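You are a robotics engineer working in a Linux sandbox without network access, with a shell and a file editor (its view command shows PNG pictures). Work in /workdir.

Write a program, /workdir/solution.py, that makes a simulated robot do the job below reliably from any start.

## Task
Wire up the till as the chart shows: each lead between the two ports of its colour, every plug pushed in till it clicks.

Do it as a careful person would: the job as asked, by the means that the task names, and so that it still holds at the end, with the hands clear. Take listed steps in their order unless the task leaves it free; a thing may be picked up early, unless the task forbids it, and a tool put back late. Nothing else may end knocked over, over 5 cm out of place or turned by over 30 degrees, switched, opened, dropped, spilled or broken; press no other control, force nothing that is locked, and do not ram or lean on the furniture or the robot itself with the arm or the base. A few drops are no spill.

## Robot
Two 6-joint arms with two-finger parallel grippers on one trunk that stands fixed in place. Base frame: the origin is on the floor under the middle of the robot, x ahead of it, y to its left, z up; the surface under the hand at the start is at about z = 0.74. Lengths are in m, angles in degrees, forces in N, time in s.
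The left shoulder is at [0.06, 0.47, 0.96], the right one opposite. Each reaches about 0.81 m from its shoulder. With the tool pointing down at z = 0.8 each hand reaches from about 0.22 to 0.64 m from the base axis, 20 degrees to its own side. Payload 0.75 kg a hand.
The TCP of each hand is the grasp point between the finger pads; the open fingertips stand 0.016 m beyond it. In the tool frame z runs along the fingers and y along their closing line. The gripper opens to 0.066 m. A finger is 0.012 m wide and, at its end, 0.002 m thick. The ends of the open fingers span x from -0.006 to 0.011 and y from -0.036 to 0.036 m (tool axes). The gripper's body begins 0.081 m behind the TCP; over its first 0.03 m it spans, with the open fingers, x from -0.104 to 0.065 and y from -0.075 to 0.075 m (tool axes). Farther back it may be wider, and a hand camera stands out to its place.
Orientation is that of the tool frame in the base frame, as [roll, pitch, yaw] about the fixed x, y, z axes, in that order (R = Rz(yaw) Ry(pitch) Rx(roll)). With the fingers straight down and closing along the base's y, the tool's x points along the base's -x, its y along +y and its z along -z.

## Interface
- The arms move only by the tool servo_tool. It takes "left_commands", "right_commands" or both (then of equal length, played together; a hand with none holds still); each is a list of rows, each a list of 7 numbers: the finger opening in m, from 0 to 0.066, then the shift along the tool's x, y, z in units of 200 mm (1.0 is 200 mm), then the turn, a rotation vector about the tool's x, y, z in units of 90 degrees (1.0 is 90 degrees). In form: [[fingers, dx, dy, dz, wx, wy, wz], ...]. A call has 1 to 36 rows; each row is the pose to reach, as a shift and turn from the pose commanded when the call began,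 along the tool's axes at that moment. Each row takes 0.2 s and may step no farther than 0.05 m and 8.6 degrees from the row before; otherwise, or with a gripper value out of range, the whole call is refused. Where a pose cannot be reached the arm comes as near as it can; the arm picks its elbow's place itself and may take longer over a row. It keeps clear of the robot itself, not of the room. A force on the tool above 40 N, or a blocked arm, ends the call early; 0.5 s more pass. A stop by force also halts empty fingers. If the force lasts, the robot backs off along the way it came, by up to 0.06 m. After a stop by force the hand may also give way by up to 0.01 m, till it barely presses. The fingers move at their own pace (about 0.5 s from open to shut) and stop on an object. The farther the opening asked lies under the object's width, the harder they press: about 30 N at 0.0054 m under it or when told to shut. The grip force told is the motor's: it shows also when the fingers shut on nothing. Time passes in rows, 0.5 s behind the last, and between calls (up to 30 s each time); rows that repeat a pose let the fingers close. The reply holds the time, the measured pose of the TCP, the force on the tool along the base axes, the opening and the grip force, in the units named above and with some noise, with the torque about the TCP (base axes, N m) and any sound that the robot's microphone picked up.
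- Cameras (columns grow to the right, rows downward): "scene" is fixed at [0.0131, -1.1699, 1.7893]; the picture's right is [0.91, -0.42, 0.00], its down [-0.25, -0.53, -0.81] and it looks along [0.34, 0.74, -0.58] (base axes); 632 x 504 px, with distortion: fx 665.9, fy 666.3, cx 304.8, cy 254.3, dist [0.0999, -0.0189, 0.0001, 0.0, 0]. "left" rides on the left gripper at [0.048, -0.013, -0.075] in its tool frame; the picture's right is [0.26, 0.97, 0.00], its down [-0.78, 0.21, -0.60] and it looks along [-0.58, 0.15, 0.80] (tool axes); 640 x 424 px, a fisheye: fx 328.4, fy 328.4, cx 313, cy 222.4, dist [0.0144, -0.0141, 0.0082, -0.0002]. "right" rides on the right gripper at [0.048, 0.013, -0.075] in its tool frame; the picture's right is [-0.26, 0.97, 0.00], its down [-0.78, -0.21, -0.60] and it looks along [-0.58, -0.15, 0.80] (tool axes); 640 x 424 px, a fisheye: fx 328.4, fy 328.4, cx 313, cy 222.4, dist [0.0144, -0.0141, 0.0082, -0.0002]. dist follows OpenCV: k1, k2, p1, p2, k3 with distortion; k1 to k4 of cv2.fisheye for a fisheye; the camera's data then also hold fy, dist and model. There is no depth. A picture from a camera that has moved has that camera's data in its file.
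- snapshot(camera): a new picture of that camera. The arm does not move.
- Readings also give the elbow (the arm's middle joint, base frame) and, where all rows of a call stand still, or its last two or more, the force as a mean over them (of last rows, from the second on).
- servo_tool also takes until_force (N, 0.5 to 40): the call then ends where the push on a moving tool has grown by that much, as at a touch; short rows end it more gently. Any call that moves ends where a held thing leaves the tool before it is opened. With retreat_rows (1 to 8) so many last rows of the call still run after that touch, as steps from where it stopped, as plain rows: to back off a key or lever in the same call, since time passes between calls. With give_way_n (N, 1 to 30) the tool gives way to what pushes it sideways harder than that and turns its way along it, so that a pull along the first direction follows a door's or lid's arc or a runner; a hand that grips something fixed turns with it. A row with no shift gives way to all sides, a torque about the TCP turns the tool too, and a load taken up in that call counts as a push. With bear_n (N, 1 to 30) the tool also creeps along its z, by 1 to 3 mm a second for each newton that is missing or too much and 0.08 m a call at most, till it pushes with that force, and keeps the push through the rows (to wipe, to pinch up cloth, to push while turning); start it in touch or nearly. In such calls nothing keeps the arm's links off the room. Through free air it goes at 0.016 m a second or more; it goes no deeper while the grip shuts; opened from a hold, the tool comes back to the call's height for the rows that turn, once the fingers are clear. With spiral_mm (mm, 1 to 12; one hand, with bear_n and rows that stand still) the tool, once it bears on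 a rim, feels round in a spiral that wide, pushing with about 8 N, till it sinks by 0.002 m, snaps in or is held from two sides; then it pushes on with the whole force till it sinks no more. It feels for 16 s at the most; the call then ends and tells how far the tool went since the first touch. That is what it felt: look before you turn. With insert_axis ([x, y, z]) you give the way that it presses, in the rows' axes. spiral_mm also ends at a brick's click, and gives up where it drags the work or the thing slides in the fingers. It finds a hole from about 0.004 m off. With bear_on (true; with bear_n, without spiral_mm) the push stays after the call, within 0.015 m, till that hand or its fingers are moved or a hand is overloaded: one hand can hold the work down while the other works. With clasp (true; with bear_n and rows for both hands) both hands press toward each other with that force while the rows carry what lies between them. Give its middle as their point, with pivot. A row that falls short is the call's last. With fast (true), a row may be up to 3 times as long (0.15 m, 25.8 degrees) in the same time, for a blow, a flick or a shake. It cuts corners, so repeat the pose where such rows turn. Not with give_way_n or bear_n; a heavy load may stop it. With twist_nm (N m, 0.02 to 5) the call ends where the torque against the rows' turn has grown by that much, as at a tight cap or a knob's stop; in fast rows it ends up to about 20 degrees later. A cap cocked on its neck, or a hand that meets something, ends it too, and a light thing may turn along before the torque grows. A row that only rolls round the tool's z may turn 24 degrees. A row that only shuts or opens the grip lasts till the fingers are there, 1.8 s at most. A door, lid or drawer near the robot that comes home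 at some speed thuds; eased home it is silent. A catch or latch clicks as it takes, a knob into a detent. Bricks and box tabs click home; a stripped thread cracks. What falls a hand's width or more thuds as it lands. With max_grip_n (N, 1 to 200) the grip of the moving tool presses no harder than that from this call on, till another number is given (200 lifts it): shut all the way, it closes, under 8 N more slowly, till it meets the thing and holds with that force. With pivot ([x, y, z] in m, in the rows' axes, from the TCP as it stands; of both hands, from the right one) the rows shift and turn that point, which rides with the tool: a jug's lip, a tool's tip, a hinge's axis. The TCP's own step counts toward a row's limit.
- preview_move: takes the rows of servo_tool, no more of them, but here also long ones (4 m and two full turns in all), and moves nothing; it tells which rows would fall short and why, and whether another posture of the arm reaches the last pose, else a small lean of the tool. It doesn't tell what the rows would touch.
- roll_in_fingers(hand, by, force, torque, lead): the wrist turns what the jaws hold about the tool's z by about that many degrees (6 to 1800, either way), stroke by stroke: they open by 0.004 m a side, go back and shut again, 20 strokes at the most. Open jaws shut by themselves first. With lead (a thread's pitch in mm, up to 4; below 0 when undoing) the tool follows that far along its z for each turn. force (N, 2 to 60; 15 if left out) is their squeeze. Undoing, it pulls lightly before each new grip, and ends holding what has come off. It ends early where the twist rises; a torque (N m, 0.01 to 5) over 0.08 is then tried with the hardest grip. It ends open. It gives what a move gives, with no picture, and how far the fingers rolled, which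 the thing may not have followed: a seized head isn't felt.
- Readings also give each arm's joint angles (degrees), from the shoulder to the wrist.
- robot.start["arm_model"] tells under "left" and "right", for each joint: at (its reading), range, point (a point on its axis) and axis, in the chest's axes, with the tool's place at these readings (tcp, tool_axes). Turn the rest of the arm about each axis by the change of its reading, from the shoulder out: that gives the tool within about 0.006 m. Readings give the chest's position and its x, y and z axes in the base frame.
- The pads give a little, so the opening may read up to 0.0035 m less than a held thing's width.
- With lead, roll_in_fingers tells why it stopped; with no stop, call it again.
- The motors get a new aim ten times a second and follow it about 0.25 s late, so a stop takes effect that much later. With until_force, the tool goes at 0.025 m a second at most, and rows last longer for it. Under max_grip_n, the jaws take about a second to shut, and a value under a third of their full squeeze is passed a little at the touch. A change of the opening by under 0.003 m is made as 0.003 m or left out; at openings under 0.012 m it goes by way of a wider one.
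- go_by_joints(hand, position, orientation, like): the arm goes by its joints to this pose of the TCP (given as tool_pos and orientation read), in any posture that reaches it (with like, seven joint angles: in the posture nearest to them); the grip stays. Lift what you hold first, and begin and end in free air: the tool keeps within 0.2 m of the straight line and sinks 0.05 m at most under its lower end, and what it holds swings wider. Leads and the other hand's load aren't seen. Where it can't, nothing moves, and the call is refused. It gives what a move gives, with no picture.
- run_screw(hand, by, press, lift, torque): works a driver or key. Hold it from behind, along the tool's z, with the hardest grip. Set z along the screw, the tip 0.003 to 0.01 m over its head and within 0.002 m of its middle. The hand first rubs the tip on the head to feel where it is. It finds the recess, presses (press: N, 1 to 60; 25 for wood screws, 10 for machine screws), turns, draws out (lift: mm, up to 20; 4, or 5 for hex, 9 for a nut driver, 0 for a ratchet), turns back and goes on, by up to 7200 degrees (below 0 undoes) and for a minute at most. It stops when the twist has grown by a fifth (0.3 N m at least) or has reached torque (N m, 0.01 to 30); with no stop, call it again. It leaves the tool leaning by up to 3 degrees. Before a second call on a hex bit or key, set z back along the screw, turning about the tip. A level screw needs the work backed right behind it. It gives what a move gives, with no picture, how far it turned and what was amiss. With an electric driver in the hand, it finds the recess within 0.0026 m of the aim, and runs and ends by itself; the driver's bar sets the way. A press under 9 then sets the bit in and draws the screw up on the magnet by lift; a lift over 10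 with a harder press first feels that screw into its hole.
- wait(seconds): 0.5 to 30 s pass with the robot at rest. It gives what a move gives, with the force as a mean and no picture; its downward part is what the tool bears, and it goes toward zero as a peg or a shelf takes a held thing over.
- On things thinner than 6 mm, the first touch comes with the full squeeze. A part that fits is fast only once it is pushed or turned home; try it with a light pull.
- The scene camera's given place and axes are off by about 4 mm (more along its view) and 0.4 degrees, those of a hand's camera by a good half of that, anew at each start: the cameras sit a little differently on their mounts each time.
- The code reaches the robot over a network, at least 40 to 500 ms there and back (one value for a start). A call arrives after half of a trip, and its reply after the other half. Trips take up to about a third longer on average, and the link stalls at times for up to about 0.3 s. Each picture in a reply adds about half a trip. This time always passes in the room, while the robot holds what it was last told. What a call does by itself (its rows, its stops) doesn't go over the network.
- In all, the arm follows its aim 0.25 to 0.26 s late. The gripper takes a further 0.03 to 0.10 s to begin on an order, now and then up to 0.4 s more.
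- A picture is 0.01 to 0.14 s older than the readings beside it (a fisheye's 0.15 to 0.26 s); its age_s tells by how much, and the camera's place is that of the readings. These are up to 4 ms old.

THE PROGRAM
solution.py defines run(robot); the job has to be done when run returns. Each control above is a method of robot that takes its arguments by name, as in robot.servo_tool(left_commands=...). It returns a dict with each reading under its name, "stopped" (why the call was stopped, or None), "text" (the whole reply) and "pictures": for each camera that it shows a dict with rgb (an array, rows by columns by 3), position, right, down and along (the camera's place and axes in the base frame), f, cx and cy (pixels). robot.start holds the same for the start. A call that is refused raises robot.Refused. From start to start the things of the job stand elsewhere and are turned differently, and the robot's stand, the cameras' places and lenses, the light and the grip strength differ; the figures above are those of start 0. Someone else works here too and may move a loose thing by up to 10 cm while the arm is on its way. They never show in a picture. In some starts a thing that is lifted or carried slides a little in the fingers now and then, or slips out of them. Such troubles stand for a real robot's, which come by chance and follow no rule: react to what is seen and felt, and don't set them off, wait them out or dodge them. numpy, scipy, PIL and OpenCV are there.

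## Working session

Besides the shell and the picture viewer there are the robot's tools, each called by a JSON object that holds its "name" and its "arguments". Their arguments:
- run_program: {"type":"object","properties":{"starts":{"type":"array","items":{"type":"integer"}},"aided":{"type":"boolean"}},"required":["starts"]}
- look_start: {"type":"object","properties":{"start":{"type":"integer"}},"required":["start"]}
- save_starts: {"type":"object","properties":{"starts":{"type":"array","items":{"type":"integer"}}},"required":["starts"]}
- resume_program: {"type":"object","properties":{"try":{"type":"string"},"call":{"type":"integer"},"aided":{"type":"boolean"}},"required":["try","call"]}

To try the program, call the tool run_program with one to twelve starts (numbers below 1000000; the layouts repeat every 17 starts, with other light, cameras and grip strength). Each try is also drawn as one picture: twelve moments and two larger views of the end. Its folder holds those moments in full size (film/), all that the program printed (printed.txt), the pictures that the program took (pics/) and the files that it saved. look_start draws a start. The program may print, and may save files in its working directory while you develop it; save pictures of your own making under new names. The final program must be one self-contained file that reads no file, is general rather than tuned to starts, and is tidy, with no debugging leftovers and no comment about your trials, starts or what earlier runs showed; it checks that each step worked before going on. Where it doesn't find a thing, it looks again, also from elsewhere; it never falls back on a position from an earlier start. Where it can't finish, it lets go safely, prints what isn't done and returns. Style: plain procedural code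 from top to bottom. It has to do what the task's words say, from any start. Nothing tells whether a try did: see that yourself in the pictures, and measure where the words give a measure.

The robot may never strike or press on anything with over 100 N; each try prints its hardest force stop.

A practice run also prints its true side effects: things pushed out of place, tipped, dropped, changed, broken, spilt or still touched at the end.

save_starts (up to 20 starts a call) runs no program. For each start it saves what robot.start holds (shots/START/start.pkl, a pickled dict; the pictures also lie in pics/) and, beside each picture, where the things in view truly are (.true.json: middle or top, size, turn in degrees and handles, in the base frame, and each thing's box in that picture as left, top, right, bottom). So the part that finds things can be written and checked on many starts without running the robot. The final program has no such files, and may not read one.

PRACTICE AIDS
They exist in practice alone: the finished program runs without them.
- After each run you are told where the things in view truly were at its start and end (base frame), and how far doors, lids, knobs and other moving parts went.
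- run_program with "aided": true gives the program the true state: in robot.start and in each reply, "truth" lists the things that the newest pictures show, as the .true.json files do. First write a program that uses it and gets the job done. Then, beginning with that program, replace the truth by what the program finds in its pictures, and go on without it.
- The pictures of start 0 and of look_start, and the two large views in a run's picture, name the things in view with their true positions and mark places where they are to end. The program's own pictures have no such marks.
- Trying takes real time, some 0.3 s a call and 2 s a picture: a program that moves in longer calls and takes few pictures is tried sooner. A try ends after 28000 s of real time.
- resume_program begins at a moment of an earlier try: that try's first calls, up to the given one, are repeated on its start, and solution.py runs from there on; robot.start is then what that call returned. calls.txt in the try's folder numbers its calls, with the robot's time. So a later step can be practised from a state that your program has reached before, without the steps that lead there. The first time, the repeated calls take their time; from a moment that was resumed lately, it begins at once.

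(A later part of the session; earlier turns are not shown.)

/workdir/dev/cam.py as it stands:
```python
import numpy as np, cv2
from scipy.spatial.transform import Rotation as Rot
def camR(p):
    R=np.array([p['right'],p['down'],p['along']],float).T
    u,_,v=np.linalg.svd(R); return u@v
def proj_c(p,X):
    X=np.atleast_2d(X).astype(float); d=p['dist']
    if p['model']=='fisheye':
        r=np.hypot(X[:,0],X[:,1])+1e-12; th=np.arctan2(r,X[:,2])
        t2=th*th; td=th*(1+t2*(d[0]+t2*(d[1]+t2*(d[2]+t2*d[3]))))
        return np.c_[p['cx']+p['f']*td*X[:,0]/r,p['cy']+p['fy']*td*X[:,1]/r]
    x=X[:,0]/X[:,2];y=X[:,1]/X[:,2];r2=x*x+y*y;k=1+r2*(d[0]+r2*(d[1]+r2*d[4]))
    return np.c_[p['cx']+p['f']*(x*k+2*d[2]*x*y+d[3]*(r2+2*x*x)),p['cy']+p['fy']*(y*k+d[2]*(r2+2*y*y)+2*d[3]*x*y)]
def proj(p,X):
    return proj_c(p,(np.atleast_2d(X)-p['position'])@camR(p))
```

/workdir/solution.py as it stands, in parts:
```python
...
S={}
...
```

View /workdir/out/sheet.png

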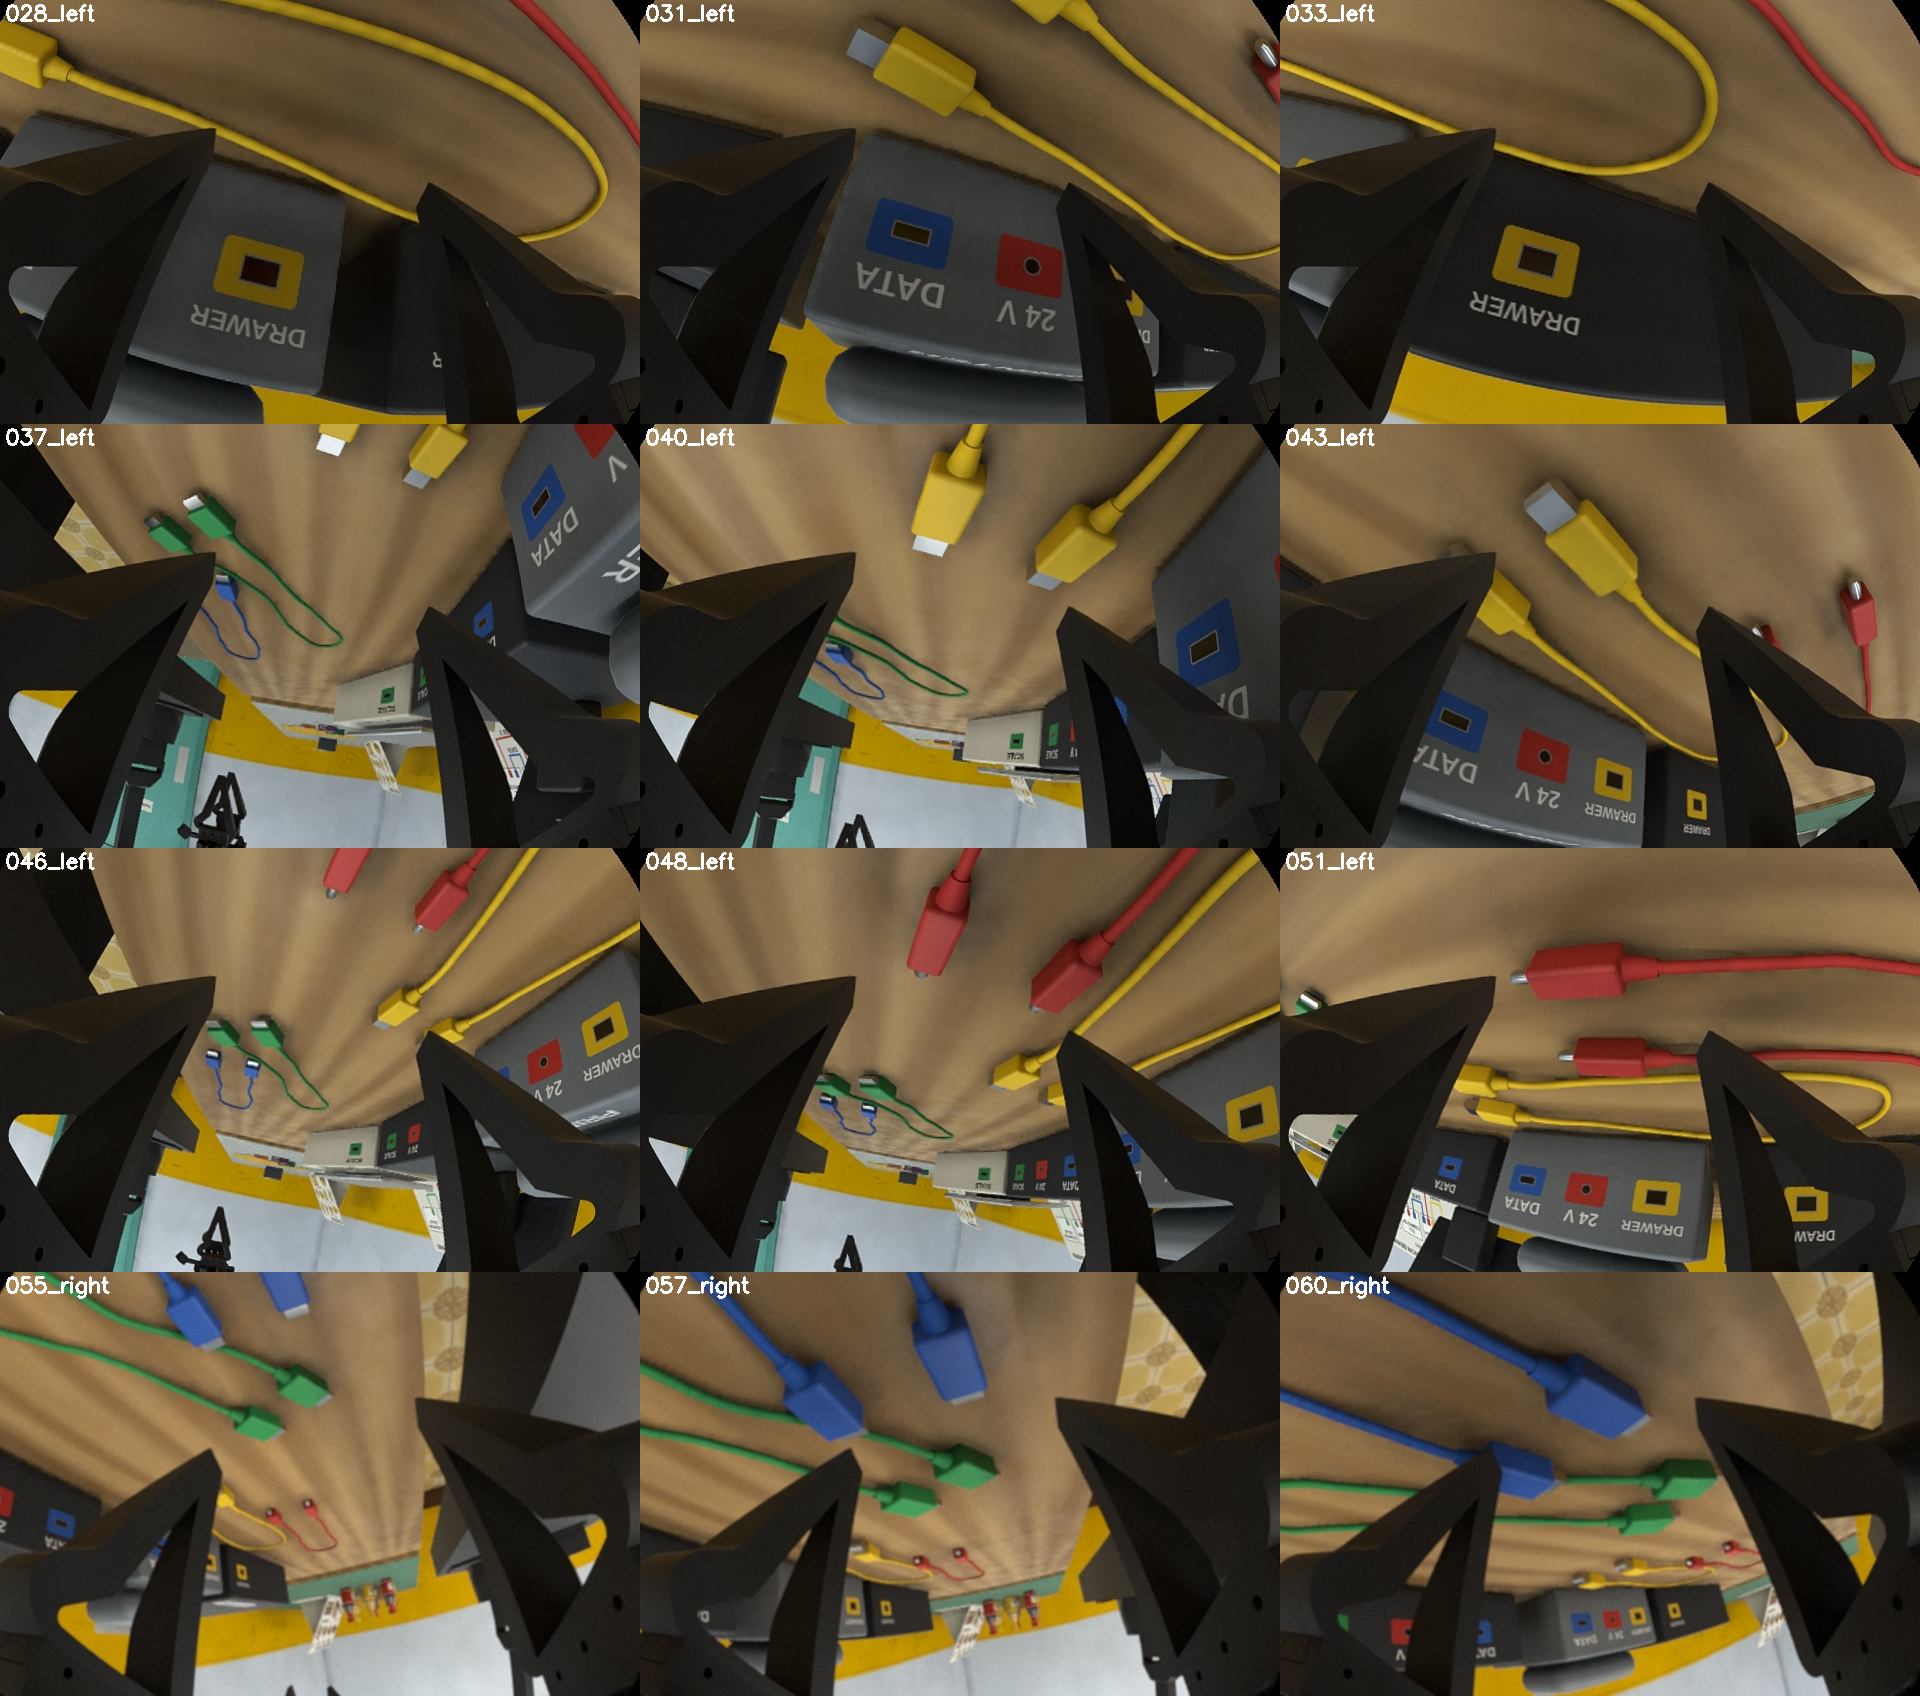

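View /workdir/runs/003_start0/film.png

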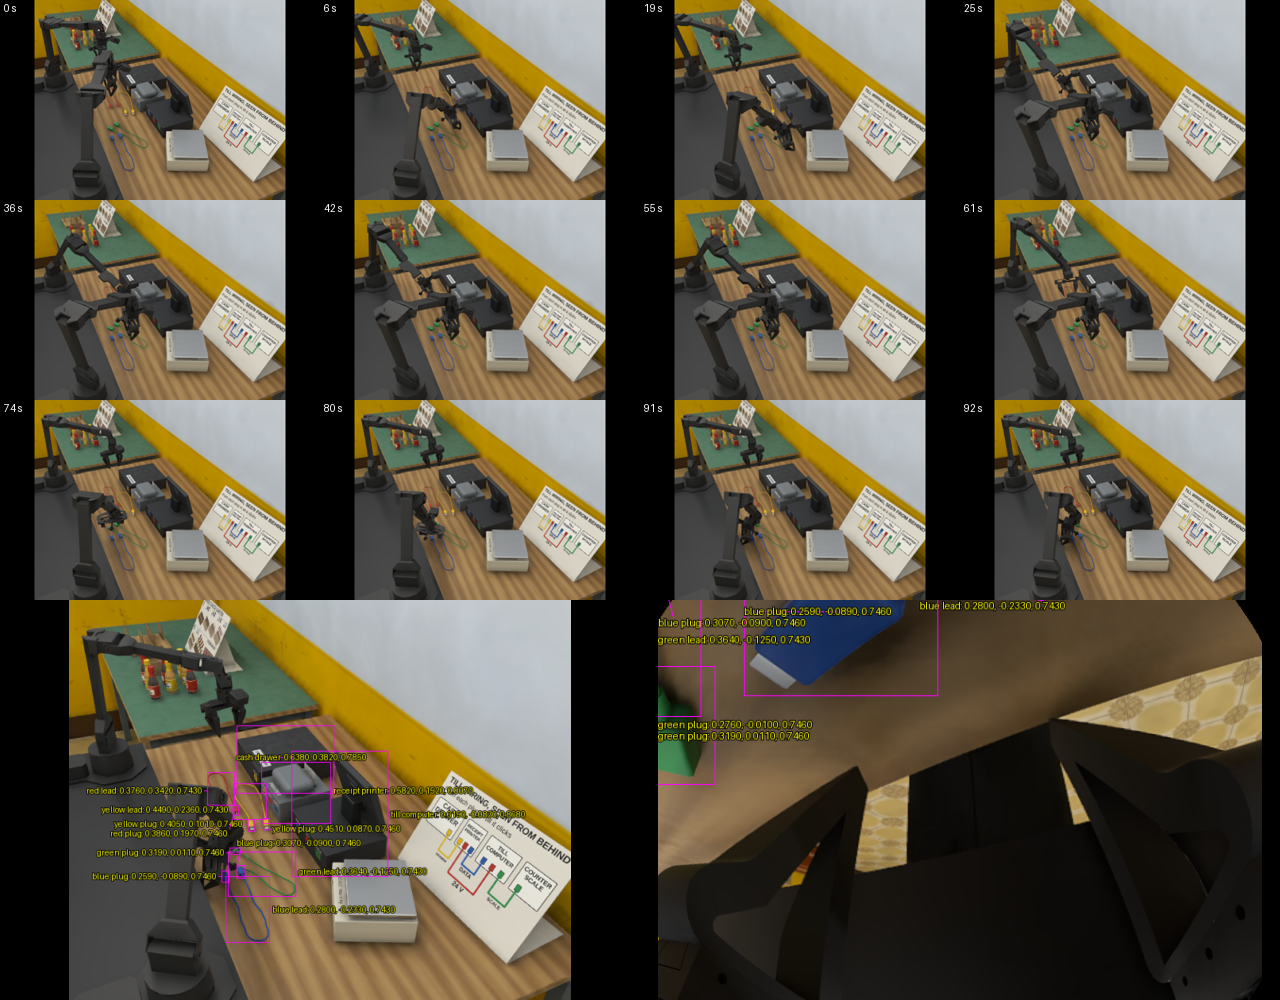

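```bash
cd /workdir; cat > dev/kin.py <<'E'
import numpy as np
from scipy.spatial.transform import Rotation as Rot
J=[0,1,3,4,5,6]
def rotv(w):
    t=np.linalg.norm(w)
    if t<1e-12: return np.eye(3)
    k=w/t; K=np.array([[0,-k[2],k[1]],[k[2],0,-k[0]],[-k[1],k[0],0]])
    return np.eye(3)+np.sin(t)*K+(1-np.cos(t))*K@K
def make_arm(start,h):
    m=start['arm_model'][h]; C=np.array(start['chest axes']).T; c=np.array(start['chest position'])
    ax=np.array(m['axis'])[J]@C.T; ax/=np.linalg.norm(ax,axis=1)[:,None]
    u,_,v=np.linalg.svd(C@np.array(m['tool_axes']).T)
    return dict(at=np.radians(m['at'])[J],ax=ax,pt=np.array(m['point'])[J]@C.T+c,tcp=C@m['tcp']+c,R=u@v,rng=np.radians(m['range'])[J])
def fk(a,q,full=False):
    R=np.eye(3);t=np.zeros(3);A=[];P=[]
    for i in range(6):
        A.append(R@a['ax'][i]);P.append(R@a['pt'][i]+t)
        r=rotv(a['ax'][i]*(q[i]-a['at'][i]))
        t=t+R@(a['pt'][i]-r@a['pt'][i]);R=R@r
    if full: return R@a['tcp']+t,R@a['R'],np.array(A),np.array(P)
    return R@a['tcp']+t,R@a['R']
def jac(a,q):
    p,R,A,P=fk(a,q,True)
    return np.vstack([np.cross(A,p-P).T,A.T])
E
cat > dev/t1.py <<'E'
import sys; sys.path.insert(0,'dev')
from cam import *; from kin import *
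import pickle
from scipy.optimize import least_squares
np.set_printoptions(precision=4,suppress=True,linewidth=200)
L=pickle.load(open('runs/003_start0/log.pkl','rb'))
st=L[0]
for h in ('left','right'):
    a=make_arm(st,h); p,R,A,P=fk(a,np.zeros(6),True); print(p,R,A,P,sep='\n')
for d in L:
    if d['tag']!='snap': continue
    h=list(d['pictures'])[0]; p=d['pictures'][h]; a=make_arm(st,h); rd=d['read']
    q=np.radians(rd[h+'_joint angles'])[J]; tp,tR=fk(a,q)
    Rr=Rot.from_euler('xyz',rd[h+'_orientation'],degrees=True).as_matrix()
    print(h,'fk-read',(tp-rd[h+'_tool_pos'])*1000,np.degrees(Rot.from_matrix(tR@Rr.T).as_rotvec()).round(2),'cam in tool',Rr.T@(p['position']-rd[h+'_tool_pos']),Rr.T@p['along'],Rr.T@p['right'],p['age_s'],len(d['truth']))
print(L[3]['truth'])
E
python3 dev/t1.py
```

```text
[0.1194 0.4701 1.7598]
[[ 1.      0.0004 -0.0007]
 [-0.0004  1.     -0.0001]
 [ 0.0007  0.0001  1.    ]]
[[ 0.      0.     -1.    ]
 [-0.0004  1.      0.    ]
 [-0.0004  1.      0.    ]
 [-0.     -0.     -1.    ]
 [-0.0004  1.      0.    ]
 [-0.0001  0.0001 -1.    ]]
[[0.0598 0.4701 0.912 ]
 [0.0598 0.4701 0.96  ]
 [0.1194 0.4701 1.26  ]
 [0.1194 0.4702 1.46  ]
 [0.1194 0.4701 1.5601]
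 [0.1195 0.4702 1.6648]]
[ 0.1197 -0.4699  1.7597]
[[ 1.     -0.0011 -0.0009]
 [ 0.0011  1.      0.    ]
 [ 0.0009 -0.      1.    ]]
[[ 0.      0.      1.    ]
 [-0.0004  1.      0.    ]
 [-0.0004  1.      0.    ]
 [-0.     -0.      1.    ]
 [-0.0004  1.      0.0001]
 [-0.0001  0.      1.    ]]
[[ 0.0602 -0.4699  0.9119]
 [ 0.0602 -0.4699  0.96  ]
 [ 0.1197 -0.4699  1.26  ]
 [ 0.1198 -0.4699  1.46  ]
 [ 0.1197 -0.4698  1.56  ]
 [ 0.1197 -0.4699  1.6647]]
right fk-read [-0.0176  0.1186  0.0275] [-0.07 -0.04  0.09] cam in tool [ 0.0482  0.0124 -0.0744] [-0.5799 -0.1464  0.8014] [-0.2497  0.9683 -0.0038] 0.235 16
right fk-read [ 0.1642  0.2128 -0.1237] [-0.   -0.04 -0.06] cam in tool [ 0.0473  0.0133 -0.076 ] [-0.5763 -0.1525  0.8029] [-0.2561  0.9667 -0.0002] 0.239 16
right fk-read [0.4255 0.2215 0.4128] [-0.02  0.03 -0.12] cam in tool [ 0.0469  0.0136 -0.0762] [-0.5753 -0.1536  0.8033] [-0.2565  0.9665  0.0011] 0.257 16
right fk-read [-0.26    0.2998  0.0166] [ 0.01  0.06 -0.02] cam in tool [ 0.0472  0.0132 -0.0763] [-0.5747 -0.1529  0.8039] [-0.2562  0.9666  0.0005] 0.251 16
right fk-read [-0.2447  0.7108  0.3226] [ 0.06 -0.04  0.02] cam in tool [ 0.0475  0.0132 -0.0763] [-0.576  -0.152   0.8032] [-0.2559  0.9667 -0.0006] 0.235 16
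right fk-read [-0.2586 -0.2802 -0.4491] [-0.1   0.06 -0.04] cam in tool [ 0.0476  0.013  -0.0762] [-0.5755 -0.1528  0.8035] [-0.2555  0.9668  0.0008] 0.24 16
left fk-read [ 0.048   0.6348 -0.155 ] [ 0.06 -0.01  0.1 ] cam in tool [ 0.0479 -0.0135 -0.0749] [-0.5767  0.1532  0.8024] [0.2568 0.9665 0.0002] 0.164 16
left fk-read [-0.3746  0.2987 -0.0956] [0.01 0.1  0.03] cam in tool [ 0.0478 -0.0134 -0.075 ] [-0.575   0.1535  0.8036] [ 0.257   0.9664 -0.0006] 0.182 16
left fk-read [-0.5305  0.2905 -0.3182] [0.04 0.1  0.04] cam in tool [ 0.048  -0.013  -0.0749] [-0.5751  0.1534  0.8036] [ 0.2568  0.9665 -0.0007] 0.173 16
left fk-read [-0.3948  0.3806 -0.2342] [ 0.05  0.02 -0.1 ] cam in tool [ 0.0483 -0.0127 -0.0751] [-0.5756  0.1531  0.8032] [ 0.2564  0.9666 -0.0006] 0.17 16
left fk-read [0.3526 0.1741 0.3545] [-0.05 -0.03  0.06] cam in tool [ 0.0483 -0.0134 -0.0749] [-0.5754  0.1539  0.8033] [ 0.2569  0.9664 -0.0011] 0.178 16
left fk-read [-0.335   0.2215 -0.1735] [-0.04  0.02  0.02] cam in tool [ 0.0481 -0.013  -0.0748] [-0.5756  0.1534  0.8033] [ 0.2568  0.9665 -0.0005] 0.182 16
left fk-read [-0.2501  0.3732 -0.2192] [ 0.03 -0.02 -0.04] cam in tool [ 0.0476 -0.0124 -0.0745] [-0.5769  0.1527  0.8024] [0.257  0.9664 0.0008] 0.169 16
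left fk-read [-0.0869  0.4605  0.1487] [ 0.   -0.02  0.02] cam in tool [ 0.0476 -0.0129 -0.0743] [-0.5766  0.1524  0.8027] [0.2576 0.9663 0.0016] 0.176 16
left fk-read [ 0.0791 -0.035   0.1987] [-0.07  0.03  0.04] cam in tool [ 0.0483 -0.0131 -0.0748] [-0.5751  0.1538  0.8035] [ 0.2567  0.9665 -0.0012] 0.192 16
left fk-read [-0.18    0.1103  0.2691] [-0.04 -0.04 -0.02] cam in tool [ 0.0474 -0.0129 -0.0745] [-0.5769  0.1525  0.8024] [0.2564 0.9666 0.0007] 0.184 16
left fk-read [-0.2611  0.2526 -0.499 ] [-0.03  0.01  0.07] cam in tool [ 0.0477 -0.013  -0.0742] [-0.5771  0.1526  0.8023] [0.2572 0.9663 0.0012] 0.182 16
left fk-read [-0.0424 -0.0741  0.0027] [-0.02 -0.03 -0.05] cam in tool [ 0.0482 -0.0127 -0.0746] [-0.5761  0.1483  0.8039] [ 0.2489  0.9685 -0.0004] 0.19 16
right fk-read [ 0.2803 -0.0345  0.1714] [ 0.06 -0.03  0.03] cam in tool [ 0.0468  0.0129 -0.0757] [-0.5778 -0.1524  0.8018] [-0.2569  0.9665 -0.0015] 0.254 16
right fk-read [ 0.0353 -0.0781 -0.1068] [-0.06 -0.02  0.03] cam in tool [ 0.0467  0.0134 -0.0759] [-0.5758 -0.1517  0.8033] [-0.2569  0.9664 -0.0016] 0.242 16
right fk-read [-0.0317  0.3904 -0.1385] [-0.    0.02  0.1 ] cam in tool [ 0.0471  0.0121 -0.076 ] [-0.5772 -0.143   0.8041] [-0.2412  0.9705 -0.0006] 0.256 16
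right fk-read [0.3058 0.5544 0.3986] [ 0.04 -0.07  0.08] cam in tool [ 0.0471  0.0116 -0.076 ] [-0.579  -0.1508  0.8013] [-0.254   0.9672 -0.0016] 0.235 15
right fk-read [0.4041 0.6932 0.3466] [ 0.12 -0.05 -0.08] cam in tool [ 0.0471  0.0119 -0.076 ] [-0.5779 -0.154   0.8015] [-0.2558  0.9667  0.0014] 0.256 15
right fk-read [0.402  0.2265 0.1609] [ 0.07 -0.02  0.  ] cam in tool [ 0.0465  0.0125 -0.0759] [-0.5788 -0.1551  0.8006] [-0.2589  0.9659 -0.    ] 0.254 15
[{'name': 'yellow lead', 'centre': [0.45, 0.235, 0.743], 'corners': [[0.412, 0.124, 0.746], [0.458, 0.111, 0.746], [0.481, 0.324, 0.742], [0.43, 0.33, 0.742]], 'top_z': 0.747}, {'name': 'yellow plug', 'centre': [0.405, 0.101, 0.746], 'size': [0.017, 0.013, 0.053], 'yaw': 164.0, 'tilt': 90, 'foot_top_z': [0.74, 0.753]}, {'name': 'yellow plug', 'centre': [0.451, 0.087, 0.746], 'size': [0.017, 0.013, 0.053], 'yaw': 164.0, 'tilt': 90, 'foot_top_z': [0.74, 0.753]}, {'name': 'red lead', 'centre': [0.376, 0.342, 0.743], 'corners': [[0.341, 0.224, 0.746], [0.388, 0.22, 0.746], [0.401, 0.441, 0.742], [0.369, 0.446, 0.742]], 'top_z': 0.747}, {'name': 'red plug', 'centre': [0.338, 0.202, 0.746], 'size': [0.013, 0.013, 0.05], 'yaw': 174.0, 'tilt': 90, 'foot_top_z': [0.74, 0.753]}, {'name': 'red plug', 'centre': [0.386, 0.197, 0.746], 'size': [0.013, 0.013, 0.05], 'yaw': 175.0, 'tilt': 90, 'foot_top_z': [0.74, 0.753]}, {'name': 'blue lead', 'centre': [0.28, -0.233, 0.743], 'corners': [[0.258, -0.331, 0.742], [0.294, -0.335, 0.742], [0.306, -0.113, 0.746], [0.258, -0.112, 0.746]], 'top_z': 0.747}, {'name': 'blue plug', 'centre': [0.259, -0.089, 0.746], 'size': [0.017, 0.013, 0.049], 'yaw': -1.0, 'tilt': 90, 'foot_top_z': [0.74, 0.753]}, {'name': 'blue plug', 'centre': [0.307, -0.09, 0.746], 'size': [0.017, 0.013, 0.049], 'yaw':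 -1.0, 'tilt': 90, 'foot_top_z': [0.74, 0.753]}, {'name': 'green lead', 'centre': [0.364, -0.125, 0.743], 'corners': [[0.286, -0.03, 0.746], [0.396, -0.227, 0.742], [0.424, -0.207, 0.742], [0.329, -0.009, 0.746]], 'top_z': 0.747}, {'name': 'green plug', 'centre': [0.276, -0.01, 0.746], 'size': [0.021, 0.013, 0.049], 'yaw': 26.0, 'tilt': 90, 'foot_top_z': [0.74, 0.753]}, {'name': 'green plug', 'centre': [0.319, 0.011, 0.746], 'size': [0.021, 0.013, 0.049], 'yaw': 26.0, 'tilt': 90, 'foot_top_z': [0.74, 0.753]}, {'name': 'till computer', 'centre': [0.619, -0.083, 0.868], 'size': [0.24, 0.2, 0.256], 'yaw': -90.0, 'tilt': 0, 'foot_top_z': [0.74, 0.996]}, {'name': 'receipt printer', 'centre': [0.582, 0.152, 0.807], 'size': [0.16, 0.18, 0.135], 'yaw': -90.0, 'tilt': 0, 'foot_top_z': [0.74, 0.875]}, {'name': 'counter scale', 'centre': [0.572, -0.367, 0.788], 'size': [0.21, 0.2, 0.096], 'yaw': -115.0, 'tilt': 0, 'foot_top_z': [0.74, 0.836]}, {'name': 'cash drawer', 'centre': [0.638, 0.382, 0.785], 'size': [0.25, 0.284, 0.09], 'yaw': -91.0, 'tilt': 0, 'foot_top_z': [0.74, 0.83]}]
```

```bash
cd /workdir; cat > dev/col.py <<'E'
import pickle,json,numpy as np,cv2
np.set_printoptions(precision=2,suppress=True,linewidth=220)
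for s in range(17):
    d=pickle.load(open(f'shots/{s}/start.pkl','rb'))
    for c in ['left','right']:
        im=d['pictures'][c]['rgb']
        th=[t for t in json.load(open(f'shots/{s}/pics/000_{c}.true.json'))['things'] if 'plug' in t['name'] and 'box' in t]
        tab=np.median(im[20:130,200:440].reshape(-1,3),0)
        hs=lambda v:cv2.cvtColor(np.float32(v/255).reshape(1,1,3),cv2.COLOR_RGB2HSV).ravel()
        o=f'{s:2d} {c[0]} tab {tab.astype(int)} h{hs(tab)[0]:.0f} s{hs(tab)[1]:.2f} |'
        seen=set()
        for t in th:
            b=t['box']; u,v=(b[0]+b[2])//2,(b[1]+b[3])//2
            if t['name'] in seen or not(2<u<637 and 2<v<421): continue
            col=np.median(im[v-1:v+2,u-1:u+2].reshape(-1,3),0)
            if hs(col)[2]<0.2: continue
            seen.add(t['name']); o+=f" {t['name'][0]} {col.astype(int)} h{hs(col)[0]:.0f} s{hs(col)[1]:.2f}"
        print(o)
E
python3 dev/col.py; ls runs/003_start0/pics | head
```

```text
 0 l tab [136 112  79] h35 s0.42 | y [209 178  48] h48 s0.77 r [160  62  59] h2 s0.63 b [ 66  94 156] h221 s0.58 g [ 69 144  90] h137 s0.52
 0 r tab [131 105  74] h33 s0.44 | y [219 181  50] h47 s0.77 r [177  66  59] h4 s0.67 b [ 62  90 154] h222 s0.60 g [ 70 145  87] h134 s0.52
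 1 l tab [128  96  60] h32 s0.53 | y [209 166  47] h44 s0.78 r [170  66  58] h4 s0.66 g [ 56 120  65] h128 s0.53
 1 r tab [130 106  68] h37 s0.48 | y [192 158  45] h46 s0.77 g [ 60 128  74] h132 s0.53
 2 l tab [225 180 128] h32 s0.43 | y [255 255  93] h60 s0.64 g [107 219 140] h138 s0.51
 2 r tab [98 81 55] h36 s0.44 | y [170 141  43] h46 s0.75 g [ 49 106  65] h137 s0.54
 3 l tab [124  95  66] h30 s0.47 | y [170 138  41] h45 s0.76 r [155  60  57] h2 s0.63 b [ 57  82 145] h223 s0.61 g [ 62 125  79] h136 s0.50
 3 r tab [112  91  65] h33 s0.42 | y [169 141  42] h47 s0.75 r [155  62  60] h1 s0.61 b [ 71  96 161] h223 s0.56 g [ 64 129  81] h136 s0.50
 4 l tab [122 109  82] h40 s0.33 | y [177 165  48] h54 s0.73 b [ 63 103 184] h220 s0.66 g [ 46 131  82] h145 s0.65
 4 r tab [116  97  70] h35 s0.40 | y [172 148  38] h49 s0.78 b [ 60  91 158] h221 s0.62 g [ 43 116  67] h140 s0.63
 5 l tab [123 101  75] h32 s0.39 | y [72 61 46] h35 s0.36 r [155  66  66] h0 s0.57 b [ 57  90 166] h222 s0.66 g [ 58 139  88] h142 s0.58
 5 r tab [133 104  76] h29 s0.43 | y [210 170  42] h46 s0.80 r [177  72  69] h2 s0.61 b [ 65  93 162] h223 s0.60 g [ 61 136  82] h137 s0.55
 6 l tab [151 117  84] h30 s0.44 | y [211 172  51] h45 s0.76 r [185  78  76] h1 s0.59 b [ 63  96 173] h222 s0.64 g [ 66 136  86] h137 s0.51
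 6 r tab [156 132 100] h34 s0.36 | y [234 198  57] h48 s0.76 r [218  99  98] h0 s0.55 b [ 63 106 201] h221 s0.69 g [ 90 176 118] h140 s0.49
 7 l tab [122 101  71] h35 s0.42 | y [182 156  53] h48 s0.71 g [ 56 121  76] h138 s0.54
 7 r tab [119  99  70] h36 s0.41 | y [196 166  62] h47 s0.68 g [ 69 134  88] h138 s0.49
 8 l tab [96 74 50] h31 s0.48 | y [150 122  26] h46 s0.83 r [127  48  44] h3 s0.65 b [ 44  64 109] h222 s0.60 g [38 94 53] h136 s0.60
 8 r tab [126  98  70] h30 s0.44 | y [206 170  44] h47 s0.79 r [177  68  63] h3 s0.64 b [ 68  91 148] h223 s0.54 g [ 54 127  71] h134 s0.57
 9 l tab [133 105  72] h32 s0.46 | y [183 152  44] h47 s0.76 r [171  76  71] h3 s0.58 g [ 58 130  76] h135 s0.55
 9 r tab [139 108  75] h31 s0.46 | y [198 158  41] h45 s0.79 r [181  75  69] h3 s0.62 b [ 70  98 166] h223 s0.58 g [ 62 138  80] h134 s0.55
10 l tab [141 113  82] h32 s0.42 | y [197 165  51] h47 s0.74 r [178  77  75] h1 s0.58 b [ 69 100 171] h222 s0.60 g [33 88 44] h132 s0.62
10 r tab [127 103  71] h34 s0.44 | y [185 157  45] h48 s0.76 b [ 68  98 162] h221 s0.58 g [ 68 135  86] h136 s0.50
11 l tab [105  95  76] h39 s0.28 | y [154 145  47] h55 s0.69 r [134  64  70] h355 s0.52 b [ 52  88 169] h222 s0.69 g [ 43 110  78] h151 s0.61
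11 r tab [123 108  88] h34 s0.28 | y [197 177  52] h52 s0.74 r [171  75  81] h356 s0.56 b [ 62 102 195] h222 s0.68 g [ 53 131  90] h148 s0.60
12 l tab [108  89  63] h35 s0.42 | y [167 143  41] h49 s0.75 r [137  57  56] h1 s0.59 b [ 51  80 146] h222 s0.65 g [ 47 117  72] h141 s0.60
12 r tab [108  95  75] h36 s0.31 | y [170 155  44] h53 s0.74 r [140  60  63] h358 s0.57 b [ 50  84 163] h222 s0.69 g [ 46 124  81] h147 s0.63
13 l tab [145 118  86] h33 s0.41 | y [215 182  50] h48 s0.77 r [170  63  63] h0 s0.63 b [ 65  98 179] h223 s0.64 g [ 58 142  88] h141 s0.59
13 r tab [133 107  83] h29 s0.38 | y [209 178  50] h48 s0.76 r [162  64  64] h0 s0.60 b [ 67  99 178] h223 s0.62 g [ 60 143  89] h141 s0.58
14 l tab [128 104  68] h36 s0.47 | y [194 165  47] h48 s0.76 g [ 61 135  82] h137 s0.55
14 r tab [115  93  64] h34 s0.44 | y [186 154  47] h46 s0.75 g [ 60 128  79] h137 s0.53
15 l tab [112 102  83] h39 s0.26 | y [179 168  51] h55 s0.72 r [137  63  69] h355 s0.54 b [ 54  90 173] h222 s0.69
15 r tab [137 117  93] h33 s0.32 | y [173 147  36] h49 s0.79 r [171  76  78] h359 s0.56 b [ 74 111 200] h222 s0.63 g [ 59 151  97] h145 s0.61
16 l tab [145 124  94] h35 s0.35 | y [207 181  56] h50 s0.73 r [170  71  72] h359 s0.58 b [ 64  99 181] h222 s0.65 g [ 61 142  93] h144 s0.57
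16 r tab [95 81 63] h34 s0.34 | y [152 133  32] h50 s0.79 r [134  62  63] h359 s0.54 b [ 49  78 140] h221 s0.65 g [ 39 104  63] h142 s0.62
000_left.json
000_left.png
000_right.json
000_right.png
000_scene.json
000_scene.png
003_right.json
003_right.png
006_right.json
006_right.png
```

```bash
cd /workdir; cat > dev/vis.py <<'E'
import numpy as np, cv2
from scipy import ndimage as ndi
WOOD=np.array([130.,104,72])
HUE={'yellow':(41,66,0.55),'red':(-18,13,0.42),'blue':(205,240,0.42),'green':(110,165,0.36)}
SCORE={'yellow':(0,1,-1.2),'red':(1,-1.15,0),'blue':(-0.5,-0.5,1),'green':(-1,1,0)}
def wood_gain(rgb):
    hsv=cv2.cvtColor(np.float32(rgb)/255,cv2.COLOR_RGB2HSV)
    m=(hsv[...,0]>22)&(hsv[...,0]<44)&(hsv[...,1]>0.18)&(hsv[...,1]<0.62)&(hsv[...,2]>0.25)&(hsv[...,2]<0.95)
    px=np.float32(rgb[m]); c=np.median(px/px[:,1:2],0)
    return WOOD/WOOD[1]/c
def masks(img):
    hsv=cv2.cvtColor(cv2.GaussianBlur(img,(0,0),0.7)/255,cv2.COLOR_RGB2HSV)
    out={}
    for c,(a,b,s) in HUE.items():
        out[c]=((hsv[...,0]-a)%360<(b-a))&(hsv[...,1]>s)&(hsv[...,2]*hsv[...,1]>0.07)
    return out
def outline(img,mask,colour,reach=3.0):
    m=cv2.GaussianBlur(np.float32(mask),(0,0),1.2)
    v,u=np.nonzero(mask&~ndi.binary_erosion(mask,border_value=1))
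    gv,gu=np.gradient(m); n=-np.c_[gu[v,u],gv[v,u]]; l=np.linalg.norm(n,axis=1); ok=l>0.08
    p=np.c_[u,v][ok].astype(float); n=n[ok]/l[ok,None]
    sc=cv2.GaussianBlur(img@np.float32(SCORE[colour]),(0,0),0.6)
    for _ in range(2):
        t=np.linspace(-reach,reach,13); q=p[:,None]+t[None,:,None]*n[:,None]
        s=ndi.map_coordinates(sc,[q[...,1],q[...,0]],order=1,mode='nearest')
        hi=s[:,:3].mean(1); lo=s[:,-3:].mean(1)
        f=np.clip((s-lo[:,None])/np.maximum(hi-lo,1e-3)[:,None],-0.1,1.1)
        e=np.trapezoid(f,t,axis=1)-reach
        p=p+np.clip(e,-2,2)[:,None]*n
    ok=(hi-lo>10)&(np.abs(e)<0.7)&(p[:,0]>3)&(p[:,1]>3)&(p[:,0]<mask.shape[1]-4)&(p[:,1]<mask.shape[0]-4)
    return p[ok],n[ok]
def rays(p,uv):
    x=(np.atleast_2d(uv)-[p['cx'],p['cy']])/[p['f'],p['fy']]; r=np.linalg.norm(x,axis=1)+1e-12; d=p['dist']; th=r.copy()
    if p['model']=='fisheye':
        for _ in range(6):
            t2=th*th; th=r/(1+t2*(d[0]+t2*(d[1]+t2*(d[2]+t2*d[3]))))
    else:
        for _ in range(8):
            t2=th*th; th=r/(1+t2*(d[0]+t2*(d[1]+t2*d[4])))
        th=np.arctan(th)
    return np.c_[x*(np.sin(th)/r)[:,None],np.cos(th)]
E
cat > dev/t2.py <<'E'
import sys; sys.path.insert(0,'dev')
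from vis import *
import pickle
L=pickle.load(open('runs/003_start0/log.pkl','rb'))
G={h:wood_gain(L[0]['pictures'][h]['rgb']) for h in('left','right')}; print(G)
P=[(h,p) for d in L[1:] for h,p in d['pictures'].items()]
out=[]
for i,(x,y) in [(4,(270,190)),(9,(170,190)),(13,(220,10)),(16,(220,0)),(19,(220,0)),(10,(190,10))]:
    h,p=P[i]; img=np.float32(p['rgb']*G[h]); M=masks(img)
    z=4; big=cv2.resize(np.ascontiguousarray(p['rgb'][y:y+140,x:x+160,::-1]),None,fx=z,fy=z,interpolation=cv2.INTER_CUBIC)
    big=cv2.convertScaleAbs(big,alpha=1.4)
    for c in M:
        e,n=outline(img,M[c],c)
        for q in e[::2]: cv2.circle(big,tuple(np.int32(np.round(((q-[x,y])+0.5)*z-0.5))),1,(255,0,255),-1)
    out.append(big)
cv2.imwrite('out/a.png',np.vstack([np.hstack(out[:3]),np.hstack(out[3:])]))
E
python3 dev/t2.py
```

```text
{'left': array([1.02891155, 1.        , 1.00879118]), 'right': array([0.99193549, 1.        , 1.03846151])}
```

View /workdir/out/a.png

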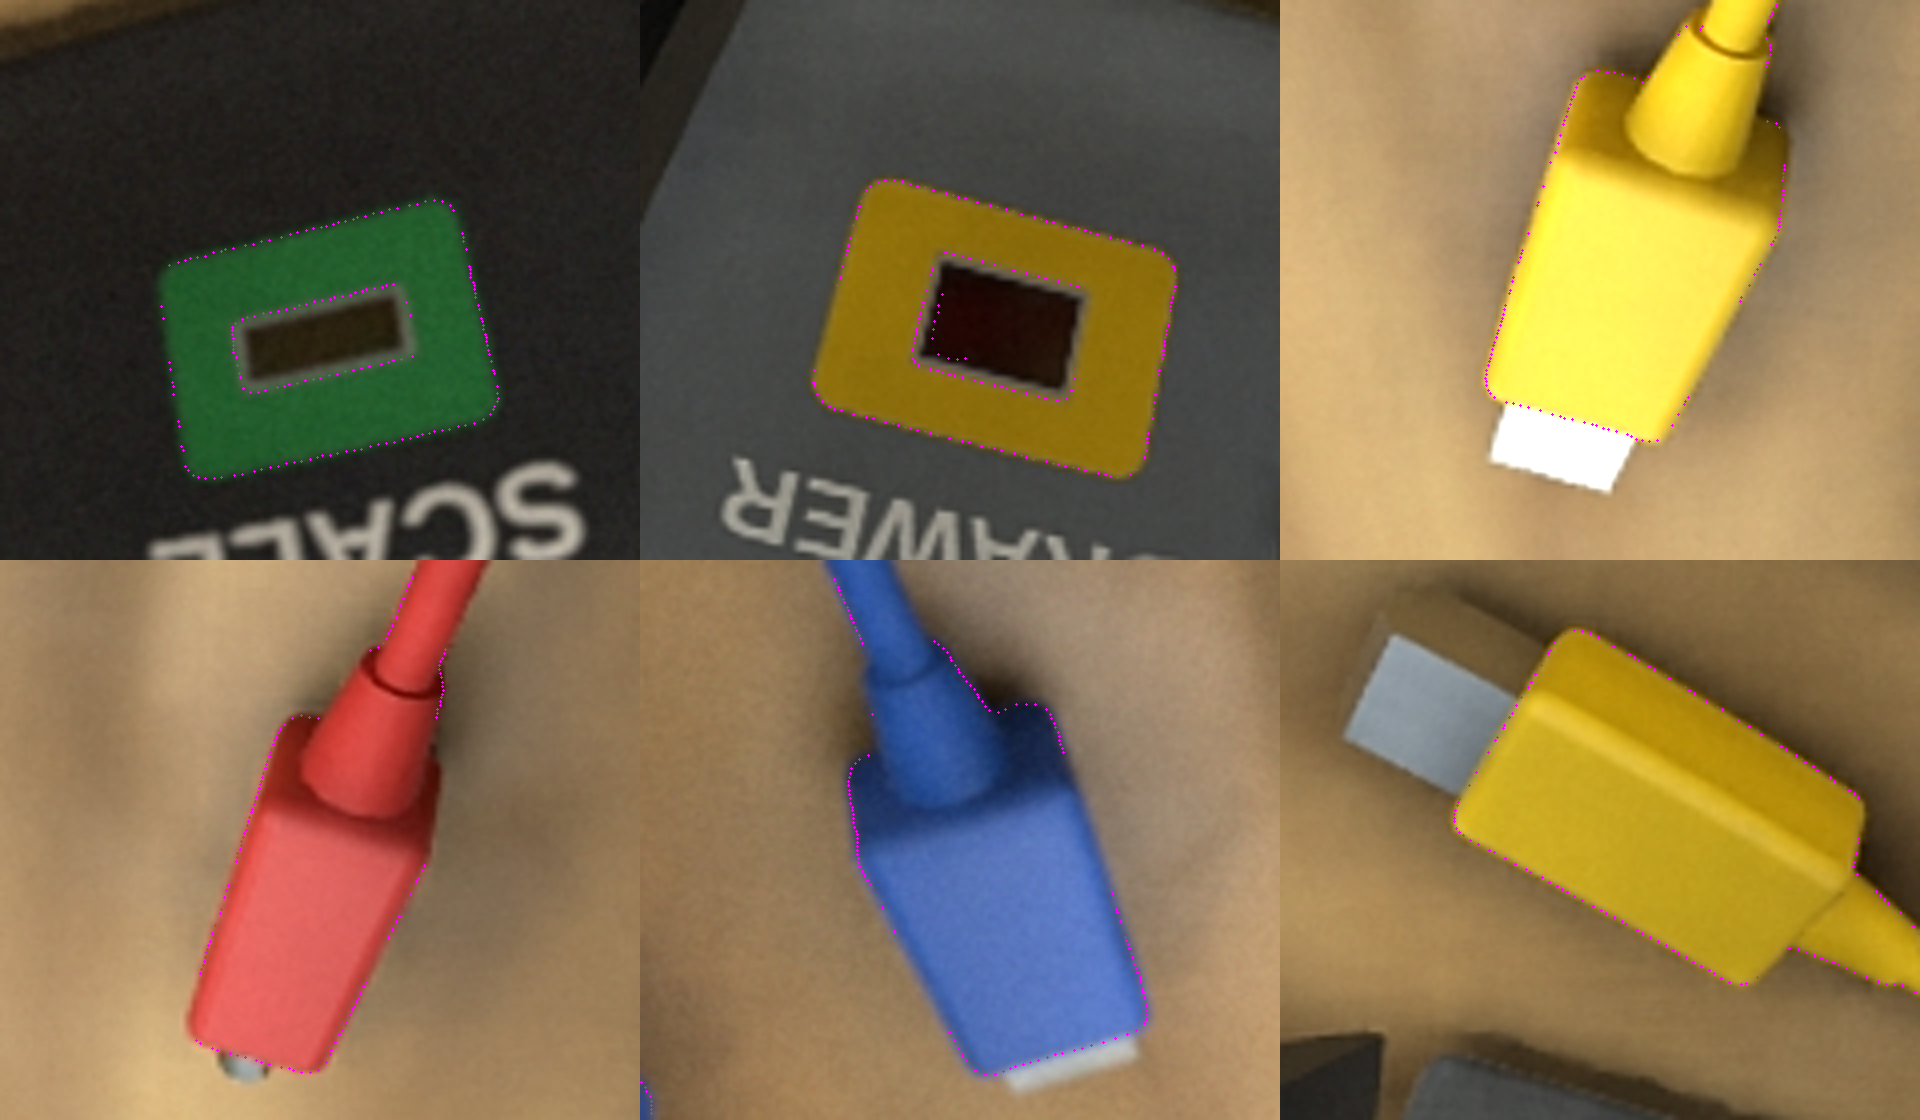

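```bash
cd /workdir; cat > dev/base2.py <<'E'
import numpy as np, cv2, pickle, time
from scipy.spatial.transform import Rotation as Rot
np.set_printoptions(precision=4,suppress=True,linewidth=200)
J=[0,1,3,4,5,6]
SG={'left':-1,'right':1}
def Rz(a): c,s=np.cos(a),np.sin(a); return np.array([[c,-s,0],[s,c,0],[0,0,1.]])
def Ry(a): c,s=np.cos(a),np.sin(a); return np.array([[c,0,s],[0,1.,0],[-s,0,c]])
def rpy(o): return Rot.from_euler('xyz',o,degrees=True).as_matrix()
def toolR(yaw,tilt): return Rz(np.radians(yaw))@Ry(np.pi-np.radians(tilt))
UP=np.array([0.0595,0,0.3]); FORE=0.3; TOOL=0.1997
def sh(h): return np.array([0.06,-0.47*SG[h],0.96])
def fk(h,q):
    s=SG[h]; R=Rz(s*q[0])@Ry(q[1]); p=sh(h)+R@UP; R=R@Ry(q[2]); p=p+R[:,2]*FORE
    R=R@Rz(s*q[3])@Ry(q[4])@Rz(s*q[5]); return p+R[:,2]*TOOL,R
def ik(h,p,R):
    s=SG[h]; w=np.array(p)-R[:,2]*TOOL-sh(h); az=np.arctan2(w[1],w[0]); r=np.hypot(w[0],w[1]); d=np.linalg.norm(w)
    L=np.linalg.norm(UP); b=np.arctan2(UP[0],UP[2]); c=(d*d-L*L-FORE**2)/(2*L*FORE)
    if abs(c)>1: return None
    e=np.arccos(c); q2=np.arctan2(r,w[2])-np.arctan2(FORE*np.sin(e),L+FORE*np.cos(e))-b; q3=e+b
    M=(Rz(az)@Ry(q2+q3)).T@R
    return np.array([s*az,q2,q3,s*np.arctan2(M[1,2],M[0,2]),np.arccos(np.clip(M[2,2],-1,1)),s*np.arctan2(M[2,1],-M[2,0])])
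def okq(q):
    if q is None: return False
    d=np.degrees(q); return d[1]<67 and 28<d[2]<170 and abs(d[3])<110 and 10<d[4]<122 and abs(d[5])<168
LOG=[]; S={}
def note(tag,r):
    d={k:v for k,v in r.items()}
    d['pictures']={c:dict(p) for c,p in r.get('pictures',{}).items()}
    d['tag']=tag; d['cmd']={h:(S[h]['p'].copy(),S[h]['R'].copy()) for h in S}
    LOG.append(d); return r
def dump(): pickle.dump(LOG,open('log.pkl','wb'))
def init(robot):
    for h in ('left','right'):
        S[h]=dict(p=np.array(robot.start[h+'_tool_pos']),R=rpy(robot.start[h+'_orientation']),g=0.066)
    note('start',robot.start)
def send(robot,h,poses,g=None,tag='move',quiet=False,**kw):
    s=S[h]; g=s['g'] if g is None else g
    for k in range(0,len(poses),36):
        ps=poses[k:k+36]
        rows=[[float(x) for x in (g,*(s['R'].T@(p-s['p'])/0.2),*(Rot.from_matrix(s['R'].T@R).as_rotvec()/(np.pi/2)))] for p,R in ps]
        r=robot.servo_tool(**{h+'_commands':rows},**kw)
        s.update(p=np.array(ps[-1][0],float),R=ps[-1][1],g=g); note(tag,r)
    e=np.array(r[h+'_tool_pos'])-s['p']; qc=ik(h,s['p'],s['R'])
    ex=[l for l in r['text'].split('\n') if l.split(':')[0] not in r or 'reach' in l or 'sound' in l or 'stopped' in l]
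    if not quiet: print(tag,h,'t',r['time_s'],'err',(e*1000).round(1),'dq',(np.array(r[h+'_joint angles'])[J]-np.degrees(qc)).round(1),'F',r[h+'_ft_force'],'w',r[h+'_gripper_width'],r['stopped'],ex)
    return r
def jpath(h,p,R,step=0.04,ang=7):
    s=S[h]; q0=ik(h,s['p'],s['R']); q1=ik(h,p,R); n=1
    while True:
        P=[fk(h,q0+(q1-q0)*i/n) for i in range(n+1)]
        if all(np.linalg.norm(b[0]-a[0])<step and np.degrees(Rot.from_matrix(a[1].T@b[1]).magnitude())<ang for a,b in zip(P,P[1:])): return P[1:]
        n+=1
def line(h,p,R,step=0.04,ang=7):
    s=S[h]; d=np.array(p)-s['p']; w=Rot.from_matrix(s['R'].T@R).as_rotvec()
    n=int(max(1,np.ceil(np.linalg.norm(d)/step),np.ceil(np.degrees(np.linalg.norm(w))/ang)))
    return [(s['p']+d*i/n,s['R']@Rot.from_rotvec(w*i/n).as_matrix()) for i in range(1,n+1)]
def snap(robot,h,tag='snap'):
    r=robot.snapshot(camera=h); note(tag,r); return r['pictures'][h]
E
cat > dev/e2.py <<'E'
def run(robot):
    init(robot)
    T={}
    for t in robot.start['truth']: T.setdefault(t['name'],[]).append(t)
    fx=min(T[n][0]['centre'][0]-d for n,d in (('receipt printer',0.09),('till computer',0.1)) if n in T)
    rng=np.random.default_rng(1)
    send(robot,'right',jpath('right',[0.28,-0.40,1.0],toolR(0,0)))
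    for h in ('left','right'):
        s=-SG[h]; k=0
        if h=='right': send(robot,'left',jpath('left',[0.28,0.42,1.0],toolR(0,0)))
        while k<22:
            p=np.array([rng.uniform(0.24,fx-0.08),s*rng.uniform(-0.1,0.3),rng.uniform(0.81,0.98)])
            yaw=rng.uniform(-100,100); tilt=rng.uniform(-15,35 if p[2]<0.87 else 10)
            R=toolR(yaw,tilt); q=ik(h,p,R)
            if not okq(q): continue
            look=p[:2]+0.2*np.array([np.cos(np.radians(yaw)),np.sin(np.radians(yaw))])
            if abs(look[1])>0.25: continue
            if p[2]<0.92 and (p[0]-0.075*abs(np.sin(np.radians(yaw)))<0.22): continue
            P=jpath(h,p,R)
            if min(x[0][2] for x in P)<0.805 or max(x[0][0] for x in P)>fx-0.07: continue
            send(robot,h,P+[P[-1]]*2); snap(robot,h); k+=1
            note('after',robot.wait(seconds=0.5))
    h='right'; R=toolR(0,20); p0=np.array([fx-0.1,-0.15,0.82])
    send(robot,h,jpath(h,p0,R))
    for ax in (2,1,0):
        for d in [0,2,4,6,8,12,16,20,16,12,8,6,4,2,0,-2,-4]:
            p=p0.copy(); p[ax]+=d/1000; send(robot,h,[(p,R)]*2,tag=f'step{ax} {d}')
    for i in range(3): 
        r=note('wait',robot.wait(seconds=3)); print(r['right_tool_pos'],r['right_ft_force'])
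    dump()
E
cat dev/base2.py dev/e2.py > solution.py
```

```text
(no output)
```

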